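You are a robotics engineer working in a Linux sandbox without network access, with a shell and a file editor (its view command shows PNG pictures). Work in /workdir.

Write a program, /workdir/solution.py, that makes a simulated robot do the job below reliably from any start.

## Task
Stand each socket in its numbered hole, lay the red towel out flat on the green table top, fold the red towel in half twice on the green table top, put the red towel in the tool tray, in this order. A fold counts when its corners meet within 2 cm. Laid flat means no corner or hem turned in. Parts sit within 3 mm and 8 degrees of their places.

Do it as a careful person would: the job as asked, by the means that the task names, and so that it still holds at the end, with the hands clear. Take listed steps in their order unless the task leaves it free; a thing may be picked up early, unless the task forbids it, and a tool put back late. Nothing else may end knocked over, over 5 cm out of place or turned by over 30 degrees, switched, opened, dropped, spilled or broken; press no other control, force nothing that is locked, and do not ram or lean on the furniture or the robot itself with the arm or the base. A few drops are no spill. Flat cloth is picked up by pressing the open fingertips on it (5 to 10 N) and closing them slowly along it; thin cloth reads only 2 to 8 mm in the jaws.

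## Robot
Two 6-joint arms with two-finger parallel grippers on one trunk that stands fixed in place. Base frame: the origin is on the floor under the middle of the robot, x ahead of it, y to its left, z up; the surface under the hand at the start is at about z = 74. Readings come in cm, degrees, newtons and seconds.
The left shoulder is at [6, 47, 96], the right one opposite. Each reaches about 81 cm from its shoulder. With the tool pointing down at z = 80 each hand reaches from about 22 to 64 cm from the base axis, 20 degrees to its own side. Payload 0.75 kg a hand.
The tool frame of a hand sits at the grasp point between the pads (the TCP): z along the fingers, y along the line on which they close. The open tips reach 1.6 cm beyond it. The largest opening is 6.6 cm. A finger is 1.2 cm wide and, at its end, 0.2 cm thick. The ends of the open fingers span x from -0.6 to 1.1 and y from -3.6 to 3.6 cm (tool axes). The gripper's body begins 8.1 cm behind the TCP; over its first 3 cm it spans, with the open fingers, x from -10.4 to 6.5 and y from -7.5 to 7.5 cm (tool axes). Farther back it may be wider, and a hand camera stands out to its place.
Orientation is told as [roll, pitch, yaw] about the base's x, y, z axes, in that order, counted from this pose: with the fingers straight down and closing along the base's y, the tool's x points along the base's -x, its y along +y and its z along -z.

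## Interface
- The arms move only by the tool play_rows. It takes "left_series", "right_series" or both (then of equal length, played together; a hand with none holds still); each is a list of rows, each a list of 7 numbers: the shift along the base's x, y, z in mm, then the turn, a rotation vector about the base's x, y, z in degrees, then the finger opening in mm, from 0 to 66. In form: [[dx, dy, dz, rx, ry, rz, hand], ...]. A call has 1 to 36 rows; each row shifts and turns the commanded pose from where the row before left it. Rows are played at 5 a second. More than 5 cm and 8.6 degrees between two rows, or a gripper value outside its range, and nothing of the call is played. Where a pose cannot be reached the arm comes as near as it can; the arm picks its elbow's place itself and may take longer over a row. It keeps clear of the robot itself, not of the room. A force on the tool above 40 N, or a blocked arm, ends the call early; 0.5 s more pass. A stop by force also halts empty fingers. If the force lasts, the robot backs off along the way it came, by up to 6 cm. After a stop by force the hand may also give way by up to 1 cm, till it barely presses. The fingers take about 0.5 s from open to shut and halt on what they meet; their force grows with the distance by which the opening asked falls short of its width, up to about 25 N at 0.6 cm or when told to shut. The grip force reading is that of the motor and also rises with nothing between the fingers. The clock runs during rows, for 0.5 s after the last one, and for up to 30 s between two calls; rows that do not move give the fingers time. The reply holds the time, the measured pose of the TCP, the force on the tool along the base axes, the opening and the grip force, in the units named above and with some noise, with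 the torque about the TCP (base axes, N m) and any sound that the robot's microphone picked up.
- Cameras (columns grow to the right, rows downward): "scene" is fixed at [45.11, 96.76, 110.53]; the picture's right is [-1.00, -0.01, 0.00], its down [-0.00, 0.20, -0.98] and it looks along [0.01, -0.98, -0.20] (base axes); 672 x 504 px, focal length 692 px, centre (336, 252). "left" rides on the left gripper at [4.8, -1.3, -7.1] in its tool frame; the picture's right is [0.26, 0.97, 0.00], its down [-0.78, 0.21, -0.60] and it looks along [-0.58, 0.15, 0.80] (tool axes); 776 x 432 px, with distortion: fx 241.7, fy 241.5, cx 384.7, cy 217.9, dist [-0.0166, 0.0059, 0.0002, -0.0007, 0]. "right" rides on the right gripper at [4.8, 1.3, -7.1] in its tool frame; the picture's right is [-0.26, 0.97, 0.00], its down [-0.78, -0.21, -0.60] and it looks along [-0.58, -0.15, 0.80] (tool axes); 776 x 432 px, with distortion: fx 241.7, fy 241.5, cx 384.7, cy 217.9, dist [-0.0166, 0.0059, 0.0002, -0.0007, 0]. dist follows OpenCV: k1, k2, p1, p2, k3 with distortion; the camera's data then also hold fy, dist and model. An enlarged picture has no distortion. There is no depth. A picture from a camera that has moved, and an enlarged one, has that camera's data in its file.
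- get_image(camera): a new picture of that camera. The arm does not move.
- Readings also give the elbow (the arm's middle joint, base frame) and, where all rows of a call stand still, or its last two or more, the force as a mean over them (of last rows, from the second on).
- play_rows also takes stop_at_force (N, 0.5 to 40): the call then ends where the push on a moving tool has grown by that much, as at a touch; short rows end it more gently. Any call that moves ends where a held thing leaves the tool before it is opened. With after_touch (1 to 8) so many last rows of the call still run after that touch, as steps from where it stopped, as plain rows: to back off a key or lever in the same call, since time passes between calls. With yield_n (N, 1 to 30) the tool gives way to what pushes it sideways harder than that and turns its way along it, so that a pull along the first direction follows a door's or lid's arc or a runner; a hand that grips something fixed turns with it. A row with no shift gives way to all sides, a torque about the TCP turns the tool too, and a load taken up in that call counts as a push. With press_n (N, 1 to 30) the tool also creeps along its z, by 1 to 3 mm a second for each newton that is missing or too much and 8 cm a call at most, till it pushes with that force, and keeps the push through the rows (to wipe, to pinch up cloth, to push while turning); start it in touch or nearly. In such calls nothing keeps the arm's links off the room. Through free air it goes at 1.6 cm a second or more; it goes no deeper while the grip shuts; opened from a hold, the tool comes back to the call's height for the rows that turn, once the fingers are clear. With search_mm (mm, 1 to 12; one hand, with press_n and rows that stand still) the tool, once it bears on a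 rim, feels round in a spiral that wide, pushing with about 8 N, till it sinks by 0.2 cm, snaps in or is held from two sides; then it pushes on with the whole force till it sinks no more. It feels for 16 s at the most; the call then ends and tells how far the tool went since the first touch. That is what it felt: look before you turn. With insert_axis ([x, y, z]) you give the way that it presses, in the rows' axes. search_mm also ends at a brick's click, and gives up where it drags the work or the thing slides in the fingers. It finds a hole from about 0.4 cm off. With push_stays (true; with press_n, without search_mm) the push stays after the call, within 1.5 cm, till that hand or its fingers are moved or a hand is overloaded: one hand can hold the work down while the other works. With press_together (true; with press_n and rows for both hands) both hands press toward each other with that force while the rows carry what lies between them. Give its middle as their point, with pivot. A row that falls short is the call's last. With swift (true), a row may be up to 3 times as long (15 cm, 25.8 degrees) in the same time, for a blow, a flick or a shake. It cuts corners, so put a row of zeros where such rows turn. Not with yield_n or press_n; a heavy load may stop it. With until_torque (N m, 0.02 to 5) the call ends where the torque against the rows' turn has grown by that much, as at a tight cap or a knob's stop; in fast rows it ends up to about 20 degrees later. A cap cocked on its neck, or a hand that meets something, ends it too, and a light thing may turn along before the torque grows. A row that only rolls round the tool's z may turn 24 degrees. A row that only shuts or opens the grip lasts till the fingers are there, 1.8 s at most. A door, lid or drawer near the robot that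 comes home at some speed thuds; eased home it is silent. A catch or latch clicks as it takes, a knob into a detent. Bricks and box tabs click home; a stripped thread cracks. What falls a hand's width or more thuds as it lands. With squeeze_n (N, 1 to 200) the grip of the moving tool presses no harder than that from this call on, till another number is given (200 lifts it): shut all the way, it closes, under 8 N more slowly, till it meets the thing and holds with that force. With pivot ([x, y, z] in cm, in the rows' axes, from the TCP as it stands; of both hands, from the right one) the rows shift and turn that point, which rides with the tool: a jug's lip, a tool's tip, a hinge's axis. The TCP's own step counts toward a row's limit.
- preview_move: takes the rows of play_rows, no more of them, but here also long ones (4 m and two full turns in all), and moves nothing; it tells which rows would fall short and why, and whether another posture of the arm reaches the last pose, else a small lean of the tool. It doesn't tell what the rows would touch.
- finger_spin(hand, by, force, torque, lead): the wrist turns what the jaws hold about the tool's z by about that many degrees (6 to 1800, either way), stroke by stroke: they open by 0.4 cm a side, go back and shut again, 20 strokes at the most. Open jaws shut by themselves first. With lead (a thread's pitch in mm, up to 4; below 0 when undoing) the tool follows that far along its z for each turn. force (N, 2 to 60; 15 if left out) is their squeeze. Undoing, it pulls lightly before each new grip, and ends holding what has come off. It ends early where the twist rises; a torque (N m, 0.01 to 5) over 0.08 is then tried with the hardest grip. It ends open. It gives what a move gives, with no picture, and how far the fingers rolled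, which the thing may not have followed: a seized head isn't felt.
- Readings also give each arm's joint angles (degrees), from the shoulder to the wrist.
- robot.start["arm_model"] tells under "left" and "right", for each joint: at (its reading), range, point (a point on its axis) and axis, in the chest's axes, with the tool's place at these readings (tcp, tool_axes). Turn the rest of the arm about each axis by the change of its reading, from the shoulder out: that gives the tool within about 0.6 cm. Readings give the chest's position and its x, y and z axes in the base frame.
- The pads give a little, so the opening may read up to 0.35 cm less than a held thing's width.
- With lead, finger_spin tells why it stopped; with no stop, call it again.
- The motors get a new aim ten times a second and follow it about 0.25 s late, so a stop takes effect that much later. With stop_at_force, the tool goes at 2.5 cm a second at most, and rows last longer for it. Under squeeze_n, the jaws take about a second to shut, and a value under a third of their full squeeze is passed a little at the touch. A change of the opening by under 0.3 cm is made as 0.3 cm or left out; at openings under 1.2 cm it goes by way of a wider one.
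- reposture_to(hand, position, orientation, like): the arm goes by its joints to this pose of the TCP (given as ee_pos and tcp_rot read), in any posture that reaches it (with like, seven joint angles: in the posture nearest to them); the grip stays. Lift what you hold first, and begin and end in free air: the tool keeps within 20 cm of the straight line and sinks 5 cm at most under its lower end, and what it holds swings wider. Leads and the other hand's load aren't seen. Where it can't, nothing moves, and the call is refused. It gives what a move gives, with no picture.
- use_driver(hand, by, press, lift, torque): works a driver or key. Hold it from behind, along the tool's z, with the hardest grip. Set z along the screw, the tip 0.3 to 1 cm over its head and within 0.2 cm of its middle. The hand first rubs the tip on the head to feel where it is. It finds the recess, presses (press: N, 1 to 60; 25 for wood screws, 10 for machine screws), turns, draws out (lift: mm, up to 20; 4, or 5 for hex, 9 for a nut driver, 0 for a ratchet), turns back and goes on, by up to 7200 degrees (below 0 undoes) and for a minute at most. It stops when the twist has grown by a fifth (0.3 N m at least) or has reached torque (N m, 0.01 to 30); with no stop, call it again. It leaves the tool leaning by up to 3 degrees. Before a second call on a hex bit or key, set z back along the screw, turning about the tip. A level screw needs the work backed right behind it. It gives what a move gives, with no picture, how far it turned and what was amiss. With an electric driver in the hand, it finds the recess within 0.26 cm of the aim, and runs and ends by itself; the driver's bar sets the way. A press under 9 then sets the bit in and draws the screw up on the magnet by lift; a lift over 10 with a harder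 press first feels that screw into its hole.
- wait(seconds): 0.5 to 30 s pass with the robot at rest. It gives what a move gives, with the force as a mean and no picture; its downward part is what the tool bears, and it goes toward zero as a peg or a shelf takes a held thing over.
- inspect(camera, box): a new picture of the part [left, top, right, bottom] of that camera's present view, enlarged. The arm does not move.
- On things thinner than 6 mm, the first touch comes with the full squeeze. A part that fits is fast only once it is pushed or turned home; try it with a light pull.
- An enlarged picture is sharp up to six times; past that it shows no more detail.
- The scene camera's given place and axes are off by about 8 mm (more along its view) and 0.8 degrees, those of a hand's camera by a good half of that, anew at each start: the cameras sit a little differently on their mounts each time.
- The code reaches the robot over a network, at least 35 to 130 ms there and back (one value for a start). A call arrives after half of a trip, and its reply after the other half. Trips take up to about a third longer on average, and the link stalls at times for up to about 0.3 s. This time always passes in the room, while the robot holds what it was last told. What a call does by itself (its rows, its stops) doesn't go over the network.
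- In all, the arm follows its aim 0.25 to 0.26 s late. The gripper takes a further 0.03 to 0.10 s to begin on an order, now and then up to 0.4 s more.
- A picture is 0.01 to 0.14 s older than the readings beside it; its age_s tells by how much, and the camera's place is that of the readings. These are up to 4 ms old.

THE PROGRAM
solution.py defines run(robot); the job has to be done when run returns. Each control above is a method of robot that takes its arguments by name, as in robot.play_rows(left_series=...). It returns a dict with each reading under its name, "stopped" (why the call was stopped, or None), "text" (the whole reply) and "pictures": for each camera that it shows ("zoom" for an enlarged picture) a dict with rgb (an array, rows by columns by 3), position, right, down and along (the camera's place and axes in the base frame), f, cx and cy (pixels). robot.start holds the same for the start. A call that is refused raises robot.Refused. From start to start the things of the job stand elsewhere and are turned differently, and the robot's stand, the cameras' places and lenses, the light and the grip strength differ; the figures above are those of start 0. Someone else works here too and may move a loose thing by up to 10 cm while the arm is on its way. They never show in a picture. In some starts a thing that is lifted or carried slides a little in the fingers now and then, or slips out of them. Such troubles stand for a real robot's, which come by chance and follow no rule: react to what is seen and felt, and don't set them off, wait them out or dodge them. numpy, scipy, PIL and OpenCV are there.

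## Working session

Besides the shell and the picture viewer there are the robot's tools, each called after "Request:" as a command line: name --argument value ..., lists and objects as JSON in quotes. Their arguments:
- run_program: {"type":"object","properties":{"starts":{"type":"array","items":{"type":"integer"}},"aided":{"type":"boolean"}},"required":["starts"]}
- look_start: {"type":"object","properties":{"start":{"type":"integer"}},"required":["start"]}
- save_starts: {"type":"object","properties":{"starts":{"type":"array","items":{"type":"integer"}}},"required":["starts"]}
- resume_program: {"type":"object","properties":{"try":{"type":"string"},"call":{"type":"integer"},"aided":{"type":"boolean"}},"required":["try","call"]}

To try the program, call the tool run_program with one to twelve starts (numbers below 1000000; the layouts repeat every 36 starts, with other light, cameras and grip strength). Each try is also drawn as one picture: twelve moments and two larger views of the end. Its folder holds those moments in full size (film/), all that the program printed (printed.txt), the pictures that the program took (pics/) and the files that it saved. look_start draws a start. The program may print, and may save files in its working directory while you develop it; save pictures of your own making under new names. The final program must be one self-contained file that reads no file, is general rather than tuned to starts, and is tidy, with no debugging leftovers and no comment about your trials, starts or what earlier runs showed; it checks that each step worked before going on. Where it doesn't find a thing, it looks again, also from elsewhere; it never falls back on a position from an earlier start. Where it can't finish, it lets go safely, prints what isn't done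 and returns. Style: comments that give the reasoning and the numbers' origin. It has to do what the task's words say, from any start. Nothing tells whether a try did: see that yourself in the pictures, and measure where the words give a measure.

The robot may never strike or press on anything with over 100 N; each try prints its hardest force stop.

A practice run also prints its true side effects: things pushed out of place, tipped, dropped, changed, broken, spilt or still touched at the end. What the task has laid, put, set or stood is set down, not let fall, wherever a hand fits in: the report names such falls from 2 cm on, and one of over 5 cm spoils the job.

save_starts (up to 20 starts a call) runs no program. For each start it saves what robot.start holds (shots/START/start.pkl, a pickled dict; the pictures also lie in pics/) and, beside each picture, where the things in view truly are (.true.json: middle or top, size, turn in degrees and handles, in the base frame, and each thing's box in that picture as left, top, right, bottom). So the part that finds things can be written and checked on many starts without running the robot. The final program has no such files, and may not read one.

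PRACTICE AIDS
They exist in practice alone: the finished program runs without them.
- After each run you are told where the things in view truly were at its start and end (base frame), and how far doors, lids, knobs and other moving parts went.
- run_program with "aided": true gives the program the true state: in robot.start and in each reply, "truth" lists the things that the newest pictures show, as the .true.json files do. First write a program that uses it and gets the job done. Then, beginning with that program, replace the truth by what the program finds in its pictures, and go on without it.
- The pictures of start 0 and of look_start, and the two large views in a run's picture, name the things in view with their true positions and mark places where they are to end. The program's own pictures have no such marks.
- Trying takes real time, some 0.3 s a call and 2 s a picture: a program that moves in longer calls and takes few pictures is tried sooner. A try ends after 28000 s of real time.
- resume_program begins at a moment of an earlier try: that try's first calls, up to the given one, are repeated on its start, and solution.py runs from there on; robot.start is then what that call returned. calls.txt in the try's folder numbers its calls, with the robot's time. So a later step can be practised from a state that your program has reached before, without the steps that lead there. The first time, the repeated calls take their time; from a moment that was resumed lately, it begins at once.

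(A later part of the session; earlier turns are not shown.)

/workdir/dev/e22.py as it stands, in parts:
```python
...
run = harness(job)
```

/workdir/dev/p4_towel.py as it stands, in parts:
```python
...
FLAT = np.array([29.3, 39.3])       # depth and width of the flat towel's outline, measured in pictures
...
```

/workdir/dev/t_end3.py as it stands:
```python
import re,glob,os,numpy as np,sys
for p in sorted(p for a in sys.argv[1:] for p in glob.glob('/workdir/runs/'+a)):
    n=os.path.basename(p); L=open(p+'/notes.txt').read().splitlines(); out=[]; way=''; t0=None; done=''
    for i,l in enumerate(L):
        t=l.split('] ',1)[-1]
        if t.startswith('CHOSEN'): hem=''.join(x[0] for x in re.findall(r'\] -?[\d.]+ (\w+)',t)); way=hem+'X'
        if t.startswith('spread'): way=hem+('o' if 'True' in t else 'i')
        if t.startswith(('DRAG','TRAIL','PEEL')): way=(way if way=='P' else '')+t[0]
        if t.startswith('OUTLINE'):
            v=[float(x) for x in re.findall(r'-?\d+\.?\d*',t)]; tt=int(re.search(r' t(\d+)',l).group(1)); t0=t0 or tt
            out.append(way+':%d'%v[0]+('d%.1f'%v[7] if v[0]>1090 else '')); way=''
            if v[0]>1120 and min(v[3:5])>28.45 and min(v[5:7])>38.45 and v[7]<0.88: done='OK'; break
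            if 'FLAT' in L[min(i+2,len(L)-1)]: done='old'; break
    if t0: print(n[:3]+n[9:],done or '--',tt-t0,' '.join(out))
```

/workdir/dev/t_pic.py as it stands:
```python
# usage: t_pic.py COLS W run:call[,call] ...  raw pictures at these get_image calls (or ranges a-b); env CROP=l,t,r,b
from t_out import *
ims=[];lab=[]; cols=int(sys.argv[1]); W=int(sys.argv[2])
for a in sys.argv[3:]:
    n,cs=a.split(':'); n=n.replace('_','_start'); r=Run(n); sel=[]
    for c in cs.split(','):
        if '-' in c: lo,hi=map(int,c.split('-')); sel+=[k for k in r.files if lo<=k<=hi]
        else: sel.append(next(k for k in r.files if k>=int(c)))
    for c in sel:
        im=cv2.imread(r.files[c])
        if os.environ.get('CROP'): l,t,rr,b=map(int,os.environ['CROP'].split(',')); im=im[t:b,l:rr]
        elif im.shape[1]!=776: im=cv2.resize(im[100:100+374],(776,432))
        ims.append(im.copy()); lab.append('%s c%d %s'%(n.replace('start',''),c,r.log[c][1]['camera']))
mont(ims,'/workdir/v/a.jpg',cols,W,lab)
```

Request:
run_program --starts '[156,157,158,159,160,161,162,163,164,175,179,180]' --aided true

```text
start 156: the program ran to its end; ended at 533 s after 339 calls; force stops 0; side effects: none; picture: runs/056_start156/film.png
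truly, at the start (base frame, cm): socket block middle [71.5, -37.3, 75.3], turned -97.0 degrees; thirteen millimetre socket middle [48.5, -54.5, 76.3], turned -94.0 degrees; seventeen millimetre socket middle [39.0, -38.4, 76.3], turned -94.0 degrees; nineteen millimetre socket middle [44.0, -46.7, 76.3], turned -94.0 degrees; twenty-two millimetre socket middle [38.0, -53.9, 76.3], turned -94.0 degrees; twenty-seven millimetre socket middle [49.4, -39.6, 76.3], turned -94.0 degrees; red towel middle [45.3, -16.0, 75.8], its own corners [[42.0, -15.8, 74.1], [40.5, -27.1, 77.6], [47.6, -26.2, 74.1], [54.5, -3.7, 74.1]], 29% lying open; green table top top [60.0, 7.7, 74.0], turned 90.0 degrees; tray top [43.9, -47.2, 74.4], turned -94.0 degrees; tool tray middle [43.9, -47.2, 75.1], turned -94.0 degrees
truly, at the end (base frame, cm): socket block middle [71.3, -37.2, 75.3], turned -98.0 degrees; thirteen millimetre socket middle [73.3, -27.7, 76.9], turned -25.0 degrees; seventeen millimetre socket middle [72.7, -31.7, 76.9], turned -146.0 degrees; nineteen millimetre socket middle [72.2, -36.2, 76.9], turned -34.0 degrees; twenty-two millimetre socket middle [71.5, -40.9, 76.9], turned -1.0 degrees; twenty-seven millimetre socket middle [70.8, -46.0, 76.9], turned -135.0 degrees; red towel middle [43.7, -45.8, 74.8], its own corners [[36.6, -55.3, 74.7], [36.0, -54.0, 74.5], [37.3, -55.7, 75.5], [37.1, -55.2, 74.8]], 27% lying open; green table top top [60.0, 7.7, 74.0], turned 90.0 degrees; tray top [43.9, -48.2, 74.4], turned -93.0 degrees; tool tray middle [43.9, -48.2, 75.1], turned -93.0 degrees; folded blue t-shirt middle [45.9, 60.3, 76.9], turned -89.0 degrees; folded blue t-shirt middle [47.6, 60.8, 74.9], turned -91.0 degrees
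Done: the sockets stand in their holes, and the towel lies folded in the tray.
calls 339 t 532.9 wall 1685

start 157: the program ran to its end; ended at 865 s after 550 calls; force stops 0; side effects: none; picture: runs/056_start157/film.png
truly, at the start (base frame, cm): socket block middle [76.6, -41.0, 75.3], turned 9.0 degrees; thirteen millimetre socket middle [44.3, -53.6, 76.3], turned -88.0 degrees; seventeen millimetre socket middle [33.2, -38.5, 76.3], turned -88.0 degrees; nineteen millimetre socket middle [39.0, -46.3, 76.3], turned -88.0 degrees; twenty-two millimetre socket middle [33.8, -54.0, 76.3], turned -88.0 degrees; twenty-seven millimetre socket middle [43.8, -38.6, 76.3], turned -88.0 degrees; red towel middle [46.5, -21.3, 75.4], its own corners [[40.6, -19.1, 74.1], [40.0, -32.2, 77.6], [51.5, -35.0, 74.1], [58.9, -11.7, 74.1]], 38% lying open; green table top top [60.0, 7.7, 74.0], turned 90.0 degrees; tray top [39.0, -46.8, 74.4], turned -88.0 degrees; tool tray middle [39.0, -46.8, 75.1], turned -88.0 degrees
truly, at the end (base frame, cm): socket block middle [75.1, -40.6, 75.3], turned 14.0 degrees; thirteen millimetre socket middle [65.5, -42.3, 76.9], turned -42.0 degrees; seventeen millimetre socket middle [69.6, -41.2, 76.9], turned -155.0 degrees; nineteen millimetre socket middle [73.9, -40.2, 76.9], turned -30.0 degrees; twenty-two millimetre socket middle [78.5, -39.0, 76.9], turned -8.0 degrees; twenty-seven millimetre socket middle [83.5, -37.8, 76.9], turned -130.0 degrees; red towel middle [40.6, 0.9, 74.2], its own corners [[25.2, -17.1, 74.3], [52.8, -20.1, 74.1], [57.1, 18.2, 74.2], [28.9, 21.7, 74.1]], 97% lying open; green table top top [60.0, 7.7, 74.0], turned 90.0 degrees; tray top [39.0, -46.8, 74.4],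 turned -88.0 degrees; tool tray middle [39.0, -46.8, 75.1], turned -88.0 degrees; folded blue t-shirt middle [45.9, 60.3, 76.9], turned -89.0 degrees; folded blue t-shirt middle [47.6, 60.8, 74.9], turned -91.0 degrees
Stopped: time. Not done: lay the towel out flat; fold the towel twice; put the towel in the tray.
calls 550 t 865.1 wall 2629

start 158: the program ran to its end; ended at 870 s after 540 calls; force stops 0; side effects: none; picture: runs/056_start158/film.png
truly, at the start (base frame, cm): socket block middle [74.7, -42.3, 75.3], turned 28.0 degrees; thirteen millimetre socket middle [44.6, -53.3, 76.3], turned -88.0 degrees; seventeen millimetre socket middle [33.6, -38.1, 76.3], turned -88.0 degrees; nineteen millimetre socket middle [39.4, -45.9, 76.3], turned -88.0 degrees; twenty-two millimetre socket middle [34.2, -53.6, 76.3], turned -88.0 degrees; twenty-seven millimetre socket middle [44.1, -38.3, 76.3], turned -88.0 degrees; red towel middle [47.7, -13.5, 75.6], its own corners [[43.2, -12.1, 74.1], [42.6, -24.8, 77.6], [50.8, -23.8, 74.1], [58.1, -3.5, 74.1]], 32% lying open; green table top top [60.0, 7.7, 74.0], turned 90.0 degrees; tray top [39.4, -46.4, 74.4], turned -88.0 degrees; tool tray middle [39.4, -46.4, 75.1], turned -88.0 degrees
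truly, at the end (base frame, cm): socket block middle [73.0, -42.7, 75.3], turned 28.0 degrees; thirteen millimetre socket middle [64.0, -46.6, 76.9], turned -117.0 degrees; seventeen millimetre socket middle [67.7, -44.7, 76.9], turned -167.0 degrees; nineteen millimetre socket middle [71.7, -42.6, 76.9], turned -42.0 degrees; twenty-two millimetre socket middle [75.8, -40.4, 76.9], turned -8.0 degrees; twenty-seven millimetre socket middle [80.5, -37.9, 76.9], turned -43.0 degrees; red towel middle [42.8, 0.5, 74.1], its own corners [[57.7, 20.3, 74.1], [28.2, 19.3, 74.3], [27.9, -19.5, 74.4], [55.8, -16.7, 74.1]], 100% lying open; green table top top [60.0, 7.7, 74.0], turned 90.0 degrees; tray top [39.4, -46.4, 74.4], turned -88.0 degrees; tool tray middle [39.4, -46.4, 75.1], turned -88.0 degrees; folded blue t-shirt middle [45.9, 60.3, 76.9], turned -89.0 degrees; folded blue t-shirt middle [47.6, 60.8, 74.9], turned -91.0 degrees
Stopped: time. Not done: lay the towel out flat; fold the towel twice; put the towel in the tray.
calls 540 t 869.6 wall 2599

start 159: the program ran to its end; ended at 794 s after 494 calls; force stops 0; side effects: none; picture: runs/056_start159/film.png
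truly, at the start (base frame, cm): socket block middle [72.1, -38.0, 75.3], turned 86.0 degrees; thirteen millimetre socket middle [46.1, -53.9, 76.3], turned -92.0 degrees; seventeen millimetre socket middle [36.3, -38.0, 76.3], turned -92.0 degrees; nineteen millimetre socket middle [41.5, -46.2, 76.3], turned -92.0 degrees; twenty-two millimetre socket middle [35.6, -53.5, 76.3], turned -92.0 degrees; twenty-seven millimetre socket middle [46.8, -38.9, 76.3], turned -92.0 degrees; red towel middle [52.6, -19.6, 75.8], its own corners [[48.7, -20.4, 74.1], [46.7, -29.8, 77.6], [50.0, -29.6, 74.1], [65.7, -13.4, 74.1]], 30% lying open; green table top top [60.0, 7.7, 74.0], turned 90.0 degrees; tray top [41.4, -46.7, 74.4], turned -92.0 degrees; tool tray middle [41.4, -46.7, 75.1], turned -92.0 degrees
truly, at the end (base frame, cm): socket block middle [72.0, -38.1, 75.3], turned 86.0 degrees; thirteen millimetre socket middle [70.7, -47.8, 76.9], turned -50.0 degrees; seventeen millimetre socket middle [70.9, -43.5, 76.9], turned -53.0 degrees; nineteen millimetre socket middle [71.1, -39.2, 76.9], turned -34.0 degrees; twenty-two millimetre socket middle [71.5, -34.4, 76.9], turned -12.0 degrees; twenty-seven millimetre socket middle [71.8, -29.2, 76.9], turned -133.0 degrees; red towel middle [52.8, -2.2, 74.5], its own corners [[45.9, -20.1, 74.1], [63.8, -20.1, 75.3], [65.1, 14.4, 74.1], [39.6, 13.5, 74.1]], 85% lying open; green table top top [60.0, 7.7, 74.0], turned 90.0 degrees; tray top [41.4, -46.7, 74.4], turned -92.0 degrees; tool tray middle [41.4, -46.7, 75.1], turned -92.0 degrees; folded blue t-shirt middle [45.9, 60.3, 76.9], turned -89.0 degrees; folded blue t-shirt middle [47.6, 60.8, 74.9], turned -91.0 degrees
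Stopped: time. Not done: lay the towel out flat; fold the towel twice; put the towel in the tray.
calls 494 t 794.1 wall 2836

start 160: the program ran to its end; ended at 850 s after 512 calls; force stops 0; side effects: none; picture: runs/056_start160/film.png
truly, at the start (base frame, cm): socket block middle [75.0, -50.1, 75.3], turned -178.0 degrees; thirteen millimetre socket middle [43.1, -55.2, 76.3], turned -91.0 degrees; seventeen millimetre socket middle [32.8, -39.6, 76.3], turned -91.0 degrees; nineteen millimetre socket middle [38.2, -47.6, 76.3], turned -91.0 degrees; twenty-two millimetre socket middle [32.6, -55.1, 76.3], turned -91.0 degrees; twenty-seven millimetre socket middle [43.3, -40.2, 76.3], turned -91.0 degrees; red towel middle [51.2, -15.2, 75.7], its own corners [[46.8, -16.0, 74.1], [44.7, -26.1, 77.6], [50.4, -23.3, 74.1], [60.2, -6.3, 74.1]], 28% lying open; green table top top [60.0, 7.7, 74.0], turned 90.0 degrees; tray top [38.2, -48.1, 74.4], turned -91.0 degrees; tool tray middle [38.2, -48.1, 75.1], turned -91.0 degrees
truly, at the end (base frame, cm): socket block middle [73.6, -50.4, 75.3], turned -179.0 degrees; thirteen millimetre socket middle [83.4, -50.9, 76.9], turned -40.0 degrees; seventeen millimetre socket middle [79.2, -50.9, 76.9], turned -166.0 degrees; nineteen millimetre socket middle [74.8, -51.1, 76.9], turned -60.0 degrees; twenty-two millimetre socket middle [70.0, -51.2, 76.9], turned -31.0 degrees; twenty-seven millimetre socket middle [64.8, -51.2, 76.9], turned -141.0 degrees; red towel middle [37.0, 5.0, 74.7], its own corners [[26.9, -14.7, 74.1], [44.8, -4.8, 74.1], [28.0, 16.5, 74.1], [30.5, 22.9, 74.1]], 55% lying open; green table top top [60.0, 7.7, 74.0], turned 90.0 degrees; tray top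 [38.2, -48.9, 74.4], turned -91.0 degrees; tool tray middle [38.2, -48.9, 75.1], turned -91.0 degrees; folded blue t-shirt middle [45.9, 60.3, 76.9], turned -89.0 degrees; folded blue t-shirt middle [47.6, 60.8, 74.9], turned -91.0 degrees
Stopped: time. Not done: lay the towel out flat; fold the towel twice; put the towel in the tray.
calls 512 t 850.5 wall 2768

start 161: the program ran to its end; ended at 514 s after 323 calls; force stops 0; side effects: none; picture: runs/056_start161/film.png
truly, at the start (base frame, cm): socket block middle [77.7, -43.9, 75.3], turned 27.0 degrees; thirteen millimetre socket middle [45.5, -55.3, 76.3], turned -90.0 degrees; seventeen millimetre socket middle [35.0, -39.8, 76.3], turned -90.0 degrees; nineteen millimetre socket middle [40.5, -47.8, 76.3], turned -90.0 degrees; twenty-two millimetre socket middle [35.0, -55.3, 76.3], turned -90.0 degrees; twenty-seven millimetre socket middle [45.5, -40.3, 76.3], turned -90.0 degrees; red towel middle [50.3, -14.3, 75.7], its own corners [[45.7, -14.0, 74.1], [46.1, -26.3, 77.6], [56.5, -22.7, 74.1], [57.2, -2.6, 74.1]], 29% lying open; green table top top [60.0, 7.7, 74.0], turned 90.0 degrees; tray top [40.5, -48.3, 74.4], turned -90.0 degrees; tool tray middle [40.5, -48.3, 75.1], turned -90.0 degrees
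truly, at the end (base frame, cm): socket block middle [75.7, -44.2, 75.3], turned 28.0 degrees; thirteen millimetre socket middle [66.8, -48.2, 76.9], turned -72.0 degrees; seventeen millimetre socket middle [70.5, -46.2, 76.9], turned -149.0 degrees; nineteen millimetre socket middle [74.4, -44.2, 76.9], turned -47.0 degrees; twenty-two millimetre socket middle [78.6, -41.9, 76.9], turned -38.0 degrees; twenty-seven millimetre socket middle [83.2, -39.4, 76.9], turned -57.0 degrees; red towel middle [40.0, -46.8, 74.8], its own corners [[33.8, -56.6, 74.7], [33.3, -56.0, 74.5], [33.4, -56.6, 75.1], [33.8, -56.8, 74.9]], 26% lying open; green table top top [60.0, 7.7, 74.0], turned 90.0 degrees; tray top [40.4, -48.6, 74.4], turned -90.0 degrees; tool tray middle [40.4, -48.6, 75.1], turned -90.0 degrees; folded blue t-shirt middle [45.9, 60.3, 76.9], turned -89.0 degrees; folded blue t-shirt middle [47.6, 60.8, 74.9], turned -91.0 degrees
Done: the sockets stand in their holes, and the towel lies folded in the tray.
calls 323 t 513.6 wall 1736

start 162: the program ran to its end; ended at 864 s after 517 calls; force stops 1, the hardest at 40 N; side effects: none; picture: runs/056_start162/film.png
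truly, at the start (base frame, cm): socket block middle [74.8, -36.4, 75.3], turned 146.0 degrees; thirteen millimetre socket middle [44.9, -55.5, 76.3], turned -92.0 degrees; seventeen millimetre socket middle [34.9, -39.7, 76.3], turned -92.0 degrees; nineteen millimetre socket middle [40.1, -47.9, 76.3], turned -92.0 degrees; twenty-two millimetre socket middle [34.4, -55.2, 76.3], turned -92.0 degrees; twenty-seven millimetre socket middle [45.4, -40.5, 76.3], turned -92.0 degrees; red towel middle [49.6, -22.7, 75.8], its own corners [[44.1, -19.0, 74.1], [38.8, -29.2, 75.4], [56.3, -28.1, 74.1], [60.0, -9.6, 74.1]], 32% lying open; green table top top [60.0, 7.7, 74.0], turned 90.0 degrees; tray top [40.1, -48.4, 74.4], turned -92.0 degrees; tool tray middle [40.1, -48.4, 75.1], turned -92.0 degrees
truly, at the end (base frame, cm): socket block middle [73.3, -36.0, 75.3], turned 148.0 degrees; thirteen millimetre socket middle [81.2, -41.7, 76.9], turned -45.0 degrees; seventeen millimetre socket middle [77.6, -39.5, 76.9], turned -39.0 degrees; nineteen millimetre socket middle [74.0, -37.2, 76.9], turned -122.0 degrees; twenty-two millimetre socket middle [69.9, -34.7, 76.9], turned 9.0 degrees; twenty-seven millimetre socket middle [65.5, -31.9, 76.9], turned -63.0 degrees; red towel middle [43.0, 2.3, 74.2], its own corners [[29.2, 23.0, 74.4], [58.1, 20.1, 74.2], [56.0, -18.2, 74.3], [28.0, -15.4, 74.3]], 96% lying open; green table top top [60.0, 7.7, 74.0], turned 90.0 degrees; tray top [40.1, -48.4, 74.4], turned -92.0 degrees; tool tray middle [40.1, -48.4, 75.1], turned -92.0 degrees; folded blue t-shirt middle [45.9, 60.3, 76.9], turned -89.0 degrees; folded blue t-shirt middle [47.6, 60.8, 74.9], turned -91.0 degrees
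Stopped: time. Not done: lay the towel out flat; fold the towel twice; put the towel in the tray.
calls 517 t 864.4 wall 2728

start 163: the program ran to its end; ended at 664 s after 429 calls; force stops 0; side effects: none; picture: runs/056_start163/film.png
truly, at the start (base frame, cm): socket block middle [71.5, -43.7, 75.3], turned 35.0 degrees; thirteen millimetre socket middle [44.8, -55.3, 76.3], turned -89.0 degrees; seventeen millimetre socket middle [34.0, -40.0, 76.3], turned -89.0 degrees; nineteen millimetre socket middle [39.6, -47.9, 76.3], turned -89.0 degrees; twenty-two millimetre socket middle [34.3, -55.4, 76.3], turned -89.0 degrees; twenty-seven millimetre socket middle [44.5, -40.3, 76.3], turned -89.0 degrees; red towel middle [47.1, -14.5, 75.9], its own corners [[42.0, -13.1, 74.1], [43.6, -27.1, 77.5], [46.4, -25.2, 75.0], [53.2, -0.8, 76.3]], 25% lying open; green table top top [60.0, 7.7, 74.0], turned 90.0 degrees; tray top [39.6, -48.4, 74.4], turned -89.0 degrees; tool tray middle [39.6, -48.4, 75.1], turned -89.0 degrees
truly, at the end (base frame, cm): socket block middle [69.5, -43.7, 75.3], turned 34.0 degrees; thirteen millimetre socket middle [61.1, -48.6, 76.9], turned -47.0 degrees; seventeen millimetre socket middle [64.5, -46.2, 76.9], turned -43.0 degrees; nineteen millimetre socket middle [68.2, -43.8, 76.9], turned -41.0 degrees; twenty-two millimetre socket middle [72.1, -41.0, 76.9], turned -19.0 degrees; twenty-seven millimetre socket middle [76.4, -38.1, 76.9], turned -40.0 degrees; red towel middle [39.4, -47.2, 75.0], its own corners [[32.1, -56.0, 74.9], [32.1, -55.9, 74.5], [32.9, -56.8, 74.9], [33.6, -57.3, 74.8]], 26% lying open; green table top top [60.0, 7.7, 74.0], turned 90.0 degrees; tray top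 [39.6, -49.4, 74.4], turned -89.0 degrees; tool tray middle [39.6, -49.4, 75.1], turned -89.0 degrees; folded blue t-shirt middle [45.9, 60.3, 76.9], turned -89.0 degrees; folded blue t-shirt middle [47.6, 60.8, 74.9], turned -91.0 degrees
Done: the sockets stand in their holes, and the towel lies folded in the tray.
calls 429 t 663.5 wall 2143

start 164: the program ran to its end; ended at 940 s after 583 calls; force stops 0; side effects: none; picture: runs/056_start164/film.png
truly, at the start (base frame, cm): socket block middle [68.0, -49.9, 75.3], turned -53.0 degrees; thirteen millimetre socket middle [36.4, -42.3, 76.3], turned 93.0 degrees; seventeen millimetre socket middle [47.8, -57.2, 76.3], turned 93.0 degrees; nineteen millimetre socket middle [41.8, -49.5, 76.3], turned 93.0 degrees; twenty-two millimetre socket middle [46.9, -41.7, 76.3], turned 93.0 degrees; twenty-seven millimetre socket middle [37.3, -57.3, 76.3], turned 93.0 degrees; red towel middle [45.8, -18.8, 75.4], its own corners [[41.2, -16.2, 74.1], [38.6, -28.5, 77.6], [49.0, -29.6, 74.1], [56.0, -8.1, 74.1]], 35% lying open; green table top top [60.0, 7.7, 74.0], turned 90.0 degrees; tray top [41.8, -49.0, 74.4], turned 93.0 degrees; tool tray middle [41.8, -49.0, 75.1], turned 93.0 degrees
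truly, at the end (base frame, cm): socket block middle [67.7, -50.0, 75.3], turned -52.0 degrees; thirteen millimetre socket middle [62.3, -41.8, 76.9], turned 153.0 degrees; seventeen millimetre socket middle [64.8, -45.1, 76.9], turned -149.0 degrees; nineteen millimetre socket middle [67.6, -48.7, 76.9], turned 51.0 degrees; twenty-two millimetre socket middle [70.5, -52.5, 76.9], turned 113.0 degrees; twenty-seven millimetre socket middle [73.7, -56.5, 76.9], turned 55.0 degrees; red towel middle [34.6, 6.7, 74.7], its own corners [[53.4, 7.0, 74.1], [33.1, -12.6, 74.8], [37.5, -4.2, 74.3], [34.2, 15.4, 74.2]], 47% lying open; green table top top [60.0, 7.7, 74.0], turned 90.0 degrees; tray top [41.8, -49.0, 74.4], turned 93.0 degrees; tool tray middle [41.8, -49.0, 75.1], turned 93.0 degrees; folded blue t-shirt middle [45.9, 60.3, 76.9], turned -89.0 degrees; folded blue t-shirt middle [47.6, 60.8, 74.9], turned -91.0 degrees
Stopped: time. Not done: lay the towel out flat; fold the towel twice; put the towel in the tray.
calls 583 t 939.8 wall 2828

start 175: the program ran to its end; ended at 748 s after 475 calls; force stops 0; side effects: none; picture: runs/056_start175/film.png
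truly, at the start (base frame, cm): socket block middle [71.5, -44.5, 75.3], turned -176.0 degrees; thirteen millimetre socket middle [49.9, -53.6, 76.3], turned -92.0 degrees; seventeen millimetre socket middle [40.0, -37.7, 76.3], turned -92.0 degrees; nineteen millimetre socket middle [45.1, -45.9, 76.3], turned -92.0 degrees; twenty-two millimetre socket middle [39.4, -53.2, 76.3], turned -92.0 degrees; twenty-seven millimetre socket middle [50.4, -38.6, 76.3], turned -92.0 degrees; red towel middle [57.8, -17.1, 75.5], its own corners [[53.6, -15.5, 74.1], [48.1, -25.5, 77.6], [53.6, -26.2, 74.1], [69.9, -10.6, 74.1]], 31% lying open; green table top top [65.0, 7.7, 74.0], turned 90.0 degrees; tray top [45.1, -46.4, 74.4], turned -92.0 degrees; tool tray middle [45.1, -46.4, 75.1], turned -92.0 degrees
truly, at the end (base frame, cm): socket block middle [70.2, -45.4, 75.3], turned 169.0 degrees; thirteen millimetre socket middle [79.6, -48.0, 76.9], turned -46.0 degrees; seventeen millimetre socket middle [75.5, -47.2, 76.9], turned -162.0 degrees; nineteen millimetre socket middle [71.2, -46.3, 76.9], turned -136.0 degrees; twenty-two millimetre socket middle [66.5, -45.4, 76.9], turned -45.0 degrees; twenty-seven millimetre socket middle [61.4, -44.3, 76.9], turned -107.0 degrees; red towel middle [42.9, -45.0, 74.8], its own corners [[35.6, -52.9, 75.6], [35.8, -53.9, 74.9], [34.6, -53.3, 74.7], [35.0, -53.6, 74.6]], 27% lying open; green table top top [65.0, 7.7, 74.0], turned 90.0 degrees; tray top [43.1, -46.8, 74.4], turned -96.0 degrees; tool tray middle [43.1, -46.8, 75.1], turned -96.0 degrees; folded blue t-shirt middle [50.9, 60.3, 76.9], turned -89.0 degrees; folded blue t-shirt middle [52.6, 60.8, 74.9], turned -91.0 degrees
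Done: the sockets stand in their holes, and the towel lies folded in the tray.
calls 475 t 747.9 wall 2394

start 179: the program ran to its end; ended at 890 s after 566 calls; force stops 0; side effects: none; picture: runs/056_start179/film.png
truly, at the start (base frame, cm): socket block middle [70.7, -40.7, 75.3], turned -79.0 degrees; thirteen millimetre socket middle [36.3, -51.0, 76.3], turned -180.0 degrees; seventeen millimetre socket middle [51.7, -40.4, 76.3], turned -180.0 degrees; nineteen millimetre socket middle [43.8, -46.0, 76.3], turned -180.0 degrees; twenty-two millimetre socket middle [36.2, -40.5, 76.3], turned -180.0 degrees; twenty-seven millimetre socket middle [51.3, -50.9, 76.3], turned -180.0 degrees; red towel middle [49.6, -22.7, 75.8], its own corners [[44.1, -19.0, 74.1], [38.8, -29.2, 75.4], [56.3, -28.1, 74.1], [60.0, -9.6, 74.1]], 32% lying open; green table top top [60.0, 7.7, 74.0], turned 90.0 degrees; tray top [43.3, -46.0, 74.4], turned -180.0 degrees; tool tray middle [43.3, -46.0, 75.1], turned -180.0 degrees
truly, at the end (base frame, cm): socket block middle [70.2, -40.8, 75.3], turned -78.0 degrees; thirteen millimetre socket middle [68.9, -31.2, 76.9], turned 146.0 degrees; seventeen millimetre socket middle [69.7, -35.2, 76.9], turned 179.0 degrees; nineteen millimetre socket middle [70.6, -39.6, 76.9], turned 144.0 degrees; twenty-two millimetre socket middle [71.6, -44.2, 76.9], turned 109.0 degrees; twenty-seven millimetre socket middle [72.7, -49.3, 76.9], turned -135.0 degrees; red towel middle [42.3, 0.9, 74.2], its own corners [[56.5, 20.3, 74.1], [27.2, 20.3, 74.3], [27.9, -18.7, 74.5], [57.2, -18.5, 74.4]], 98% lying open; green table top top [60.0, 7.7, 74.0], turned 90.0 degrees; tray top [43.3, -46.0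, 74.4], turned -180.0 degrees; tool tray middle [43.3, -46.0, 75.1], turned -180.0 degrees; folded blue t-shirt middle [45.9, 60.3, 76.9], turned -89.0 degrees; folded blue t-shirt middle [47.6, 60.8, 74.9], turned -91.0 degrees
Stopped: time. Not done: fold the towel twice; put the towel in the tray.
calls 566 t 890.0 wall 2697

start 180: the program ran to its end; ended at 902 s after 572 calls; force stops 0; side effects: none; picture: runs/056_start180/film.png
truly, at the start (base frame, cm): socket block middle [77.5, -44.6, 75.3], turned 77.0 degrees; thirteen millimetre socket middle [54.6, -42.2, 76.3], turned -2.0 degrees; seventeen millimetre socket middle [38.7, -52.1, 76.3], turned -2.0 degrees; nineteen millimetre socket middle [46.9, -46.9, 76.3], turned -2.0 degrees; twenty-two millimetre socket middle [54.2, -52.6, 76.3], turned -2.0 degrees; twenty-seven millimetre socket middle [39.6, -41.6, 76.3], turned -2.0 degrees; red towel middle [54.6, -22.7, 75.8], its own corners [[49.1, -19.0, 74.1], [43.8, -29.2, 75.4], [61.3, -28.1, 74.1], [65.0, -9.6, 74.1]], 32% lying open; green table top top [65.0, 7.7, 74.0], turned 90.0 degrees; tray top [47.4, -46.9, 74.4], turned -2.0 degrees; tool tray middle [47.4, -46.9, 75.1], turned -2.0 degrees
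truly, at the end (base frame, cm): socket block middle [76.2, -45.5, 75.3], turned 91.0 degrees; thirteen millimetre socket middle [75.6, -55.2, 76.9], turned 17.0 degrees; seventeen millimetre socket middle [75.5, -51.1, 76.9], turned 47.0 degrees; nineteen millimetre socket middle [75.5, -46.6, 76.9], turned 41.0 degrees; twenty-two millimetre socket middle [75.4, -41.9, 76.9], turned 21.0 degrees; twenty-seven millimetre socket middle [75.4, -36.6, 76.9], turned 51.0 degrees; red towel middle [41.8, -7.4, 74.9], its own corners [[29.6, -15.6, 74.1], [32.2, -26.4, 74.1], [58.9, -5.6, 74.5], [41.7, 12.9, 75.4]], 47% lying open; green table top top [65.0, 7.7, 74.0], turned 90.0 degrees; tray top [47.4, -46.9, 74.4], turned -2.0 degrees; tool tray middle [47.4, -46.9, 75.1], turned -2.0 degrees; folded blue t-shirt middle [50.9, 60.3, 76.9], turned -89.0 degrees; folded blue t-shirt middle [52.6, 60.8, 74.9], turned -91.0 degrees
Stopped: time. Not done: lay the towel out flat; fold the towel twice; put the towel in the tray.
calls 572 t 902.5 wall 3050
```

```bash
cd /workdir/dev && python3 t_end3.py '056_*' | cut -c1-330; cat > t_rimlog.py <<'E'
import re,glob,os,sys
for p in sorted(p for a in sys.argv[1:] for p in glob.glob('/workdir/runs/'+a)):
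    out=[]; on=False
    for l in open(p+'/notes.txt'):
        t=re.sub(r'\s+',' ',l.split('] ',1)[-1].strip()); c=re.match(r'\[c(\d+)',l)
        if t.startswith('FLAT'): on=True; out.append('\n FLAT c'+c.group(1))
        if not on: continue
        if t.startswith('OUTLINE'): out.append('c%s %s'%(c.group(1),re.sub(r'middle \[.*?\] ','',t[13:])))
        elif t.startswith('MEET'): out.append('\n  '+(t.split(' b ')[0] if 'fold1' in t else t.split(' z ')[0])[5:]+' |')
        elif t.startswith(('TAKEN','ARC','STOWED','TRAY','HOVER','STOPPED','LAID')): out.append(t[:60]+';')
        elif t.startswith(('PEEL','CHOSEN','DRAG')): on=False; out.append(t[:6])
    if out: print(os.path.basename(p),' '.join(out))
E
python3 t_rimlog.py '056_*'
```

```text
056156 OK 186 :320 D:593 23o:1028 10i:1067 12i:1155d0.4
056157 OK 111 :421 D:579 D:741 12o:1135d0.5
056158 -- 651 :354 D:512 2No:1126d2.2 12i:1120d2.2 01i:1059 12i:1125d2.2 30o:1144d1.6 21i:1150d1.8 01i:1062 12i:1128d1.8 30X:1135d1.4 30o:1133d1.6 21i:1131d1.5 01i:1146d1.8 12i:1145d1.8
056159 OK 191 :321 D:354 23o:923 30i:755 03i:1127d0.8
056160 OK 273 :313 D:294 13o:615 23X:633 01i:834 30i:1132d0.9 12o:1141d0.7
056161 OK 131 :321 :427 23o:1140d0.6 12i:1162d0.5
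056162 OK 119 :307 D:559 D:715 12o:1141d0.5
056163 OK 299 :279 13o:930 10i:1028 23o:1127d0.8 12i:1135d0.9 30o:1109d0.9 21i:1145d0.5
056164 OK 357 :395 D:567 23o:1086 D:1111d2.2 23o:1115d1.9 12i:1163d1.6 01i:980 23o:1158d0.5 12i:1152d0.7
056175 OK 387 :332 D:555 D:587 12X:668 D:750 2Ni:498 31X:548 D:570 23o:858 30i:1081 12o:1139d0.7
056179 OK 113 :381 D:751 D:760 12o:1158d0.5
056180 OK 224 :384 D:533 23o:735 23o:838 23o:1017 30i:1146d0.7
056_start156 
 FLAT c269 c298 566 [14.59 14.68] [38.5 38.64] 0.49 1 over [ 2.11 -7.86 2.89 6.8 ] 
  fold1 a [0.4 0.5] [0.6 0.3] | TAKEN [ 0.34 -0.37] 76.62 0.24 33.00; LAID [-33.46 -0.72] 76.63 -33.74; ARC [ 1.11 -0.56] 77.27 1.34; c319 274 [14.88 15.05] [19.1 17.68] 1.11 2 over [ 3.17 -7.83 1.93 7.17] 
  fold2 a [ 0.5 -1. ] [0.3 0.6] b [-0.8 0.1] [-1. 1.7] max 1.97 | TAKEN [ 0.28 -0.43] 76.63 0.38 32.90; TRAY [43.9, -48.2, 75.1]; STOWED [ 43.63 -52.67 76.01] 0.38 11.66 [43.9, -48.2, 75.1]; 
  stow a [ 0.6 -1.3] [-0.2 0.5] b [-0.5 -0.1] [-1.3 1.7] max 2.14 | c337 304 [14.73 15.24] [20.52 20.19] 0.89 beyond -1.10 None
056_start157 
 FLAT c247 c276 546 [14.76 13.82] [38.4 38.39] 0.74 1 over [ 2.57 -7.66 3.31 6.14] 
  fold1 a [ 1.8 -1. ] [-0.3 -1. ] | TAKEN [ 0.74 -0.63] 76.39 0.00 25.20; c291 544 [14.73 13.81] [38.38 38.03] 0.83 1 over [ 2.65 -7.7 3.13 6.1 ] 
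  fold2 a [ 1.7 -0.8] [-0.3 -1. ] b [ 2.1 -38.2] [ 0.1 -38.4] max 39.24 | TAKEN [ 0.7 -0.87] 76.43 0.00 24.60; c306 538 [14.71 13.82] [38.01 37.63] 0.70 1 over [ 2.33 -7.64 2.69 6.18] 
  fold2 a [0.7 1.6] [-0.3 -1. ] b [ 1.1 -35.8] [ 0.1 -38.4] max 38.40 | TAKEN [ 0.56 -0.62] 76.64 0.13 32.10; LAID [-33.38 -1.02] 75.55 -33.95; ARC [ 1.5 -0.67] 77.14 1.55; c327 276 [13.8 15.89] [23.48 17.27] 5.41 None over [ 8.56 -5.84 2.08 8.67] 
  fold2 a [-14.9 -12.6] [-2.8 0.4] b [-2.6 3.1] [ 9.5 16.1] max 19.94 | c333 283 [13.21 17.58] [24.79 17.76] 7.09 None DRAG r
056_start159 
 FLAT c237 c267 565 [14.43 14.81] [38.33 39.27] 0.82 1 over [ 2.15 -7.3 2.97 7.49] 
  fold1 a [-0.3 0.6] [ 0.1 -0.2] | TAKEN [0.57 0.25] 76.65 0.23 33.40; LAID [-33.31 -0.21] 76.05 -33.91; ARC [1.48 0.16] 77.18 1.51; c288 294 [15.04 17.13] [19.17 18.19] 1.36 None over [ 3.2 -9.26 2.65 7.86] 
  fold2 a [-4.8 -1.9] [-2.7 0.8] b [1.7 0.5] [3.8 3.2] max 6.93 | c294 303 [14.97 17.71] [19.77 18.39] 1.33 None DRAG r
056_start160 
 FLAT c324 c353 571 [14.91 14.8 ] [38.39 38.79] 0.66 1 over [ 2.18 -7.23 2.82 7.56] 
  fold1 a [-0.6 -0.1] [-0.4 0. ] | TAKEN [0.33 0.02] 76.73 0.22 29.50; LAID [-32.9 -0.09] 75.53 -33.73; ARC [1.16 0.19] 77.18 1.33; c374 281 [15.12 14.84] [18.23 19.35] 0.45 2 over [ 3.04 -7.04 3.52 7.8 ] 
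  fold2 a [-0.6 -0.4] [-1.2 0.8] b [-0.5 0.2] [-1.1 1.4] max 1.97 | TAKEN [0.27 0.34] 76.68 0.41 29.00; TRAY [38.2, -48.9, 75.1]; STOWED [ 38.44 -52.43 75.99] 0.46 10.48 [38.2, -48.9, 75.1]; 
  stow a [-0.4 -0.2] [-1.1 1.4] b [-0.5 0. ] [-1.2 1.6] max 2.13 | c392 310 [14.97 14.6 ] [21.22 20.57] 0.95 beyond 0.54 None c398 252 [14.32 14.53] [19.73 16.24] 1.21 None over [19.76 -7.49 17.3 6.82] 
  stow a [-0.4 -0.2] [-1.1 1.4] b [-0.5 0. ] [-1.2 1.6] max 2.13 | c404 286 [14.89 14.96] [19.13 19.23] 0.63 2 PEEL r
056_start161 
 FLAT c253 c282 567 [14.68 14.89] [38.4 38.26] 0.60 1 over [ 2.15 -7.94 2.5 6.95] 
  fold1 a [0.6 0. ] [0.4 0.3] | TAKEN [ 0.52 -0.44] 76.64 0.24 33.10; LAID [-33.53 -0.77] 75.70 -34.09; ARC [ 1.53 -0.52] 77.10 1.69; c303 275 [15.03 14.61] [19.12 18.25] 0.62 2 over [ 3.24 -7.35 2.17 7.22] 
  fold2 a [ 0.2 -0.3] [0.6 0. ] b [-0.4 0.6] [0. 0.9] max 1.08 | TAKEN [ 0.44 -0.08] 76.63 0.39 33.30; TRAY [40.4, -48.6, 75.1]; STOWED [ 41.55 -52.75 76.18] 0.39 7.95 [40.4, -48.6, 75.1]; 
  stow a [ 0.5 -0.6] [ 0.4 -0.2] b [0. 0.2] [-0.1 0.6] max 0.94 | c321 304 [14.98 14.71] [20.7 20.34] 0.31 beyond -1.35 None
056_start162 
 FLAT c238 c267 565 [14.49 15.01] [38.5 38.29] 0.92 1 over [ 1.93 -7.6 2.33 7.41] 
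  fold1 a [-0.5 0.1] [-0.5 -0.3] | TAKEN [ 0.3 -0.13] 76.62 0.19 22.30; LAID [-33.75 -0.45] 75.70 -34.07; ARC [ 1.47 -0.09] 77.32 1.67; c288 326 [15.82 21.94] [15.11 23.27] 4.06 None over [-0.8 -7.25 8.14 12.79] 
  fold2 a [ -8.7 -14.7] [-15.6 6.2] b [0.1 2.6] [-6.8 23.5] max 24.46 | c294 341 [15.62 24.63] [14.35 25.63] 5.54 None DRAG r
056_start163 
 FLAT c359 c388 564 [14.9 14.55] [38.34 38.57] 0.54 1 over [ 2.18 -7.38 2.4 7.17] 
  fold1 a [ 0.4 -0.2] [ 0.7 -0.6] | TAKEN [ 0.5 -0. ] 76.65 0.21 26.20; LAID [-33.76 -0.36] 76.04 -34.10; ARC [ 1.55 -0.13] 77.03 1.70; c409 284 [15.77 15.09] [19.32 18.32] 1.51 2 over [ 3.34 -8.06 1.88 6.97] 
  fold2 a [-0.1 0. ] [ 0.7 -0.2] b [-1.9 1.8] [-1.1 1.6] max 2.62 | TAKEN [ 0.35 -0.42] 76.62 0.39 26.00; TRAY [39.6, -49.4, 75.1]; STOWED [ 39.25 -53.64 75.96] 0.42 6.52 [39.6, -49.4, 75.1]; 
  stow a [ 0. -0.1] [ 0.7 -0.5] b [-1.5 1.3] [-0.8 0.9] max 2.05 | c427 307 [15.32 14.91] [20.34 21.17] 1.62 beyond -1.20 None
056_start164 
 FLAT c432 c461 559 [14.47 14.9 ] [37.92 38.27] 0.62 1 over [ 1.82 -7.17 2.26 7.73] 
  fold1 a [0.2 0.6] [0.6 0.3] | TAKEN [0.38 0.25] 76.69 0.21 32.80; LAID [-33.7 0.27] 75.61 -34.24; ARC [1.79 0.13] 77.02 1.84; c482 287 [22.31 14.6 ] [18.66 19.05] 3.59 None over [ 4.45 -8.89 0.78 5.25] 
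  fold2 a [15.2 4.1] [ 4.8 16.4] b [ 7.6 -11.7] [-2.8 0.6] max 17.53 | c488 300 [21.6 16.07] [20.14 18.03] 2.99 None DRAG r
056_start175 
 FLAT c405 c434 570 [15.02 14.77] [38.21 38.89] 0.84 1 over [ 1.89 -7.48 3.15 7.24] 
  fold1 a [0. 0.7] [-0.3 -0.3] | TAKEN [ 0.37 -0.08] 76.67 0.24 33.20; LAID [-33. -0.59] 75.55 -33.74; ARC [1.24 0.06] 77.28 1.34; c455 280 [14.86 15.45] [18.35 18.73] 0.74 2 over [ 2.22 -7.36 2.35 8.09] 
  fold2 a [-0.3 1. ] [ 0.6 -0.5] b [0.4 0.9] [ 1.3 -0.6] max 1.43 | TAKEN [0.38 0.33] 76.70 0.54 4.10; TRAY [43.1, -46.8, 75.1]; STOWED [ 43.46 -51.65 75.79] 0.54 11.28 [43.1, -46.8, 75.1]; 
  stow a [-0.2 1. ] [ 0.4 -0.3] b [0.6 0.7] [ 1.2 -0.6] max 1.34 | c473 302 [14.9 15.21] [20.2 20.16] 0.44 beyond -1.94 None
056_start179 
 FLAT c236 c265 573 [14.67 14.98] [38.29 39.06] 0.79 1 over [ 2.07 -7.7 3. 7.25] 
  fold1 a [-0.4 0.2] [-0.5 -0.2] | TAKEN [ 0.71 -0.18] 76.57 0.22 24.80; LAID [-33.57 -0.6 ] 75.92 -34.07; ARC [ 1.46 -0.32] 77.14 1.67; c286 294 [14.7 16.68] [18.5 19.34] 1.86 None over [ 2.19 -7.57 3.54 9.06] 
  fold2 a [-0.3 0.3] [-2. 1.5] b [-1.9 -0.2] [-3.6 1. ] max 4.11 | c292 305 [14.38 17.51] [18.83 19.83] 1.90 None DRAG r 
 FLAT c557
056_start180 
 FLAT c334 c363 569 [14.65 14.78] [38.37 38.64] 0.61 1 over [ 1.82 -7.62 2.75 7.14] 
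  fold1 a [-0.7 0.1] [-0.6 -0.4] | TAKEN [ 0.76 -0.34] 76.44 0.20 32.70; LAID [-34.01 -0.02] 74.72 -34.37; ARC [ 1.88 -0.15] 76.99 1.97; c384 298 [14.99 17.04] [19.16 19.1 ] 2.52 None over [ 2.4 -7.43 2.4 9.61] 
  fold2 a [-0.5 0.5] [-0.2 0.2] b [-3.6 -1.2] [-3.3 -1.5] max 3.93 | c390 311 [14.67 18.05] [19.04 20.02] 2.64 None DRAG r
```

```bash
cd /workdir/dev && for s in 156 159 160 161 162 163 164 175 179 180; do echo $s; grep -m6 -E "\] (taken|laid|top) " ../runs/056_start$s/notes.txt | head -3 | sed 's/ t[0-9]* w[0-9]*//' | cut -c1-130;  grep -A1 -m1 "\] ARC" ../runs/056_start$s/notes.txt | tail -1 | sed 's/ t[0-9]* w[0-9]*//' | cut -c1-130; done; python3 - <<'E'
import re,subprocess
a=[]
for s in (156,159,160,161,162,163,164,175,179,180):
    L=open('/workdir/runs/056_start%d/notes.txt'%s).read().splitlines()
    c=[int(re.match(r'\[c(\d+)',l).group(1)) for l in L if '] top ' in l][0]; a.append('056_%d:%d'%(s,c))
subprocess.run(['python3','t_pic.py','3','560']+a,cwd='/workdir/dev')
E
```

```text
156
[c305] taken 78.30 [[41.0, 3.7, 74.1], [40.6, 3.2, 74.8], [37.7, -35.0, 77.9], [38.2, -34.9, 76.8]] 0.49
[c307] laid 78.50 [[37.0, -35.1, 76.6], [36.5, -34.1, 76.3], [39.0, 2.3, 77.7], [39.2, 1.2, 77.2]] 0.47
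[c309] top 90.80 [[37.0, -35.1, 76.6], [36.5, -34.1, 76.3], [38.2, -16.5, 90.7], [38.9, -18.7, 89.7]] 0.29
[c311] down 78.80 [[37.0, -35.0, 76.1], [36.6, -34.2, 76.0], [37.6, -35.7, 78.6], [38.0, -35.5, 77.3]] 0.25
159
[c274] taken 78.10 [[35.2, -32.9, 78.1], [36.1, -34.2, 77.1], [38.1, 3.9, 74.3], [38.2, 3.7, 74.4]] 0.49
[c276] laid 78.50 [[37.1, 2.5, 77.0], [42.4, -1.0, 78.5], [36.2, -35.1, 74.7], [33.2, -34.0, 76.2]] 0.48
[c278] top 90.40 [[37.8, -19.6, 89.2], [41.8, -20.4, 86.1], [36.2, -35.1, 74.8], [33.1, -33.9, 76.3]] 0.32
[c280] down 78.30 [[35.4, -35.1, 77.2], [39.9, -32.7, 76.5], [36.1, -36.2, 74.5], [33.4, -34.9, 75.5]] 0.27
160
[c360] taken 78.10 [[31.2, -35.5, 77.5], [32.0, -36.0, 76.5], [32.8, 2.2, 74.1], [32.4, 2.2, 74.2]] 0.51
[c362] laid 77.90 [[31.6, 1.1, 76.6], [32.0, 0.2, 76.0], [32.9, -37.2, 75.0], [31.5, -36.5, 75.4]] 0.49
[c364] top 90.80 [[31.6, -17.5, 90.1], [32.4, -18.9, 89.5], [32.9, -37.0, 75.2], [31.5, -36.2, 75.5]] 0.30
[c366] down 78.50 [[31.4, -36.5, 77.8], [32.1, -36.3, 76.6], [33.1, -37.7, 75.7], [31.7, -36.8, 75.5]] 0.26
161
[c289] taken 78.10 [[34.9, 2.1, 74.1], [34.3, 2.1, 74.3], [33.3, -35.7, 77.9], [33.8, -36.2, 77.0]] 0.49
[c291] laid 77.90 [[33.4, -36.0, 77.1], [33.1, -35.8, 76.8], [33.6, 1.4, 77.0], [34.0, 0.6, 75.9]] 0.48
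[c293] top 90.90 [[33.4, -35.7, 77.1], [33.1, -35.6, 76.7], [33.5, -18.7, 90.7], [34.1, -19.4, 90.1]] 0.30
[c295] down 78.80 [[33.4, -36.2, 76.3], [33.1, -35.8, 76.0], [33.3, -37.1, 77.3], [33.9, -36.9, 76.6]] 0.25
162
[c274] taken 78.80 [[34.1, -34.1, 78.6], [34.9, -34.5, 77.9], [36.3, 2.3, 74.1], [35.8, 2.0, 74.6]] 0.49
[c276] laid 79.20 [[35.3, 1.1, 74.2], [42.0, -18.5, 74.2], [49.9, -42.6, 78.1], [34.8, -36.9, 74.5]] 0.48
[c278] top 90.40 [[34.9, -19.5, 88.1], [42.2, -18.5, 74.2], [49.7, -42.4, 75.6], [34.3, -36.8, 74.5]] 0.36
[c280] down 78.00 [[33.6, -34.0, 76.6], [42.3, -19.3, 74.5], [49.1, -42.8, 74.5], [33.5, -36.6, 74.5]] 0.30
163
[c395] taken 78.10 [[33.8, 1.7, 74.1], [33.4, 1.9, 74.5], [32.7, -36.1, 77.6], [33.7, -36.7, 77.0]] 0.48
[c397] laid 78.70 [[31.5, -36.1, 76.8], [31.7, -36.1, 76.4], [32.6, 1.4, 76.6], [33.2, 0.4, 77.3]] 0.48
[c399] top 90.70 [[31.5, -35.1, 77.0], [31.6, -35.2, 76.8], [32.7, -18.5, 90.4], [33.5, -19.0, 90.4]] 0.30
[c401] down 78.90 [[31.5, -35.8, 76.4], [31.5, -35.8, 76.3], [32.7, -37.2, 77.1], [33.5, -37.5, 77.1]] 0.25
164
[c468] taken 77.90 [[32.5, 0.6, 74.1], [32.3, 0.0, 74.6], [35.6, -38.4, 77.3], [35.1, -37.7, 76.7]] 0.49
[c470] laid 78.70 [[47.2, -33.9, 74.1], [32.6, -36.3, 77.2], [34.2, -3.1, 78.5], [40.4, -20.0, 74.3]] 0.48
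[c472] top 91.90 [[47.2, -33.9, 74.1], [32.5, -36.4, 77.2], [34.8, -20.7, 91.9], [40.4, -20.3, 74.3]] 0.32
[c474] down 78.20 [[47.8, -34.3, 74.1], [32.7, -38.6, 74.5], [35.6, -39.6, 76.5], [40.4, -22.7, 74.2]] 0.27
175
[c441] taken 78.10 [[38.0, -32.7, 77.8], [38.7, -34.3, 76.7], [43.7, 3.9, 74.1], [43.4, 3.6, 74.1]] 0.49
[c443] laid 77.50 [[41.6, 2.5, 76.2], [42.5, 2.1, 76.9], [36.7, -33.3, 77.0], [37.3, -33.9, 77.0]] 0.47
[c445] top 90.10 [[39.8, -17.3, 89.1], [41.6, -19.7, 88.8], [36.7, -33.4, 76.9], [37.3, -33.9, 76.8]] 0.30
[c447] down 78.40 [[38.0, -33.8, 77.9], [38.8, -35.0, 76.8], [36.9, -33.9, 76.5], [37.5, -34.4, 76.3]] 0.25
179
[c272] taken 77.70 [[35.9, -36.9, 77.0], [36.2, -37.1, 76.0], [36.7, 1.6, 74.1], [36.2, 1.4, 74.4]] 0.49
[c274] laid 78.60 [[35.1, 0.5, 75.8], [35.4, 0.0, 76.0], [39.6, -38.0, 76.0], [37.6, -36.2, 76.3]] 0.48
[c276] top 90.70 [[36.1, -20.0, 89.2], [36.6, -20.7, 89.5], [39.5, -37.9, 76.2], [37.5, -36.1, 76.3]] 0.30
[c278] down 78.40 [[35.9, -36.9, 76.5], [36.2, -37.1, 76.3], [39.5, -38.0, 75.8], [37.5, -36.3, 76.0]] 0.27
180
[c370] taken 77.90 [[40.6, -37.9, 76.1], [41.1, -38.0, 76.0], [42.7, 0.8, 74.5], [42.1, 0.4, 74.8]] 0.49
[c372] laid 77.20 [[42.1, 1.3, 75.2], [42.0, -0.4, 75.7], [44.2, -36.9, 77.0], [44.0, -36.7, 76.8]] 0.47
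[c374] top 90.60 [[40.8, -20.6, 89.4], [41.8, -21.7, 89.8], [44.2, -36.9, 76.9], [44.0, -36.7, 76.8]] 0.29
[c376] down 78.30 [[40.7, -38.5, 76.6], [41.2, -38.8, 76.4], [44.4, -37.3, 76.3], [44.2, -37.0, 76.3]] 0.28
```

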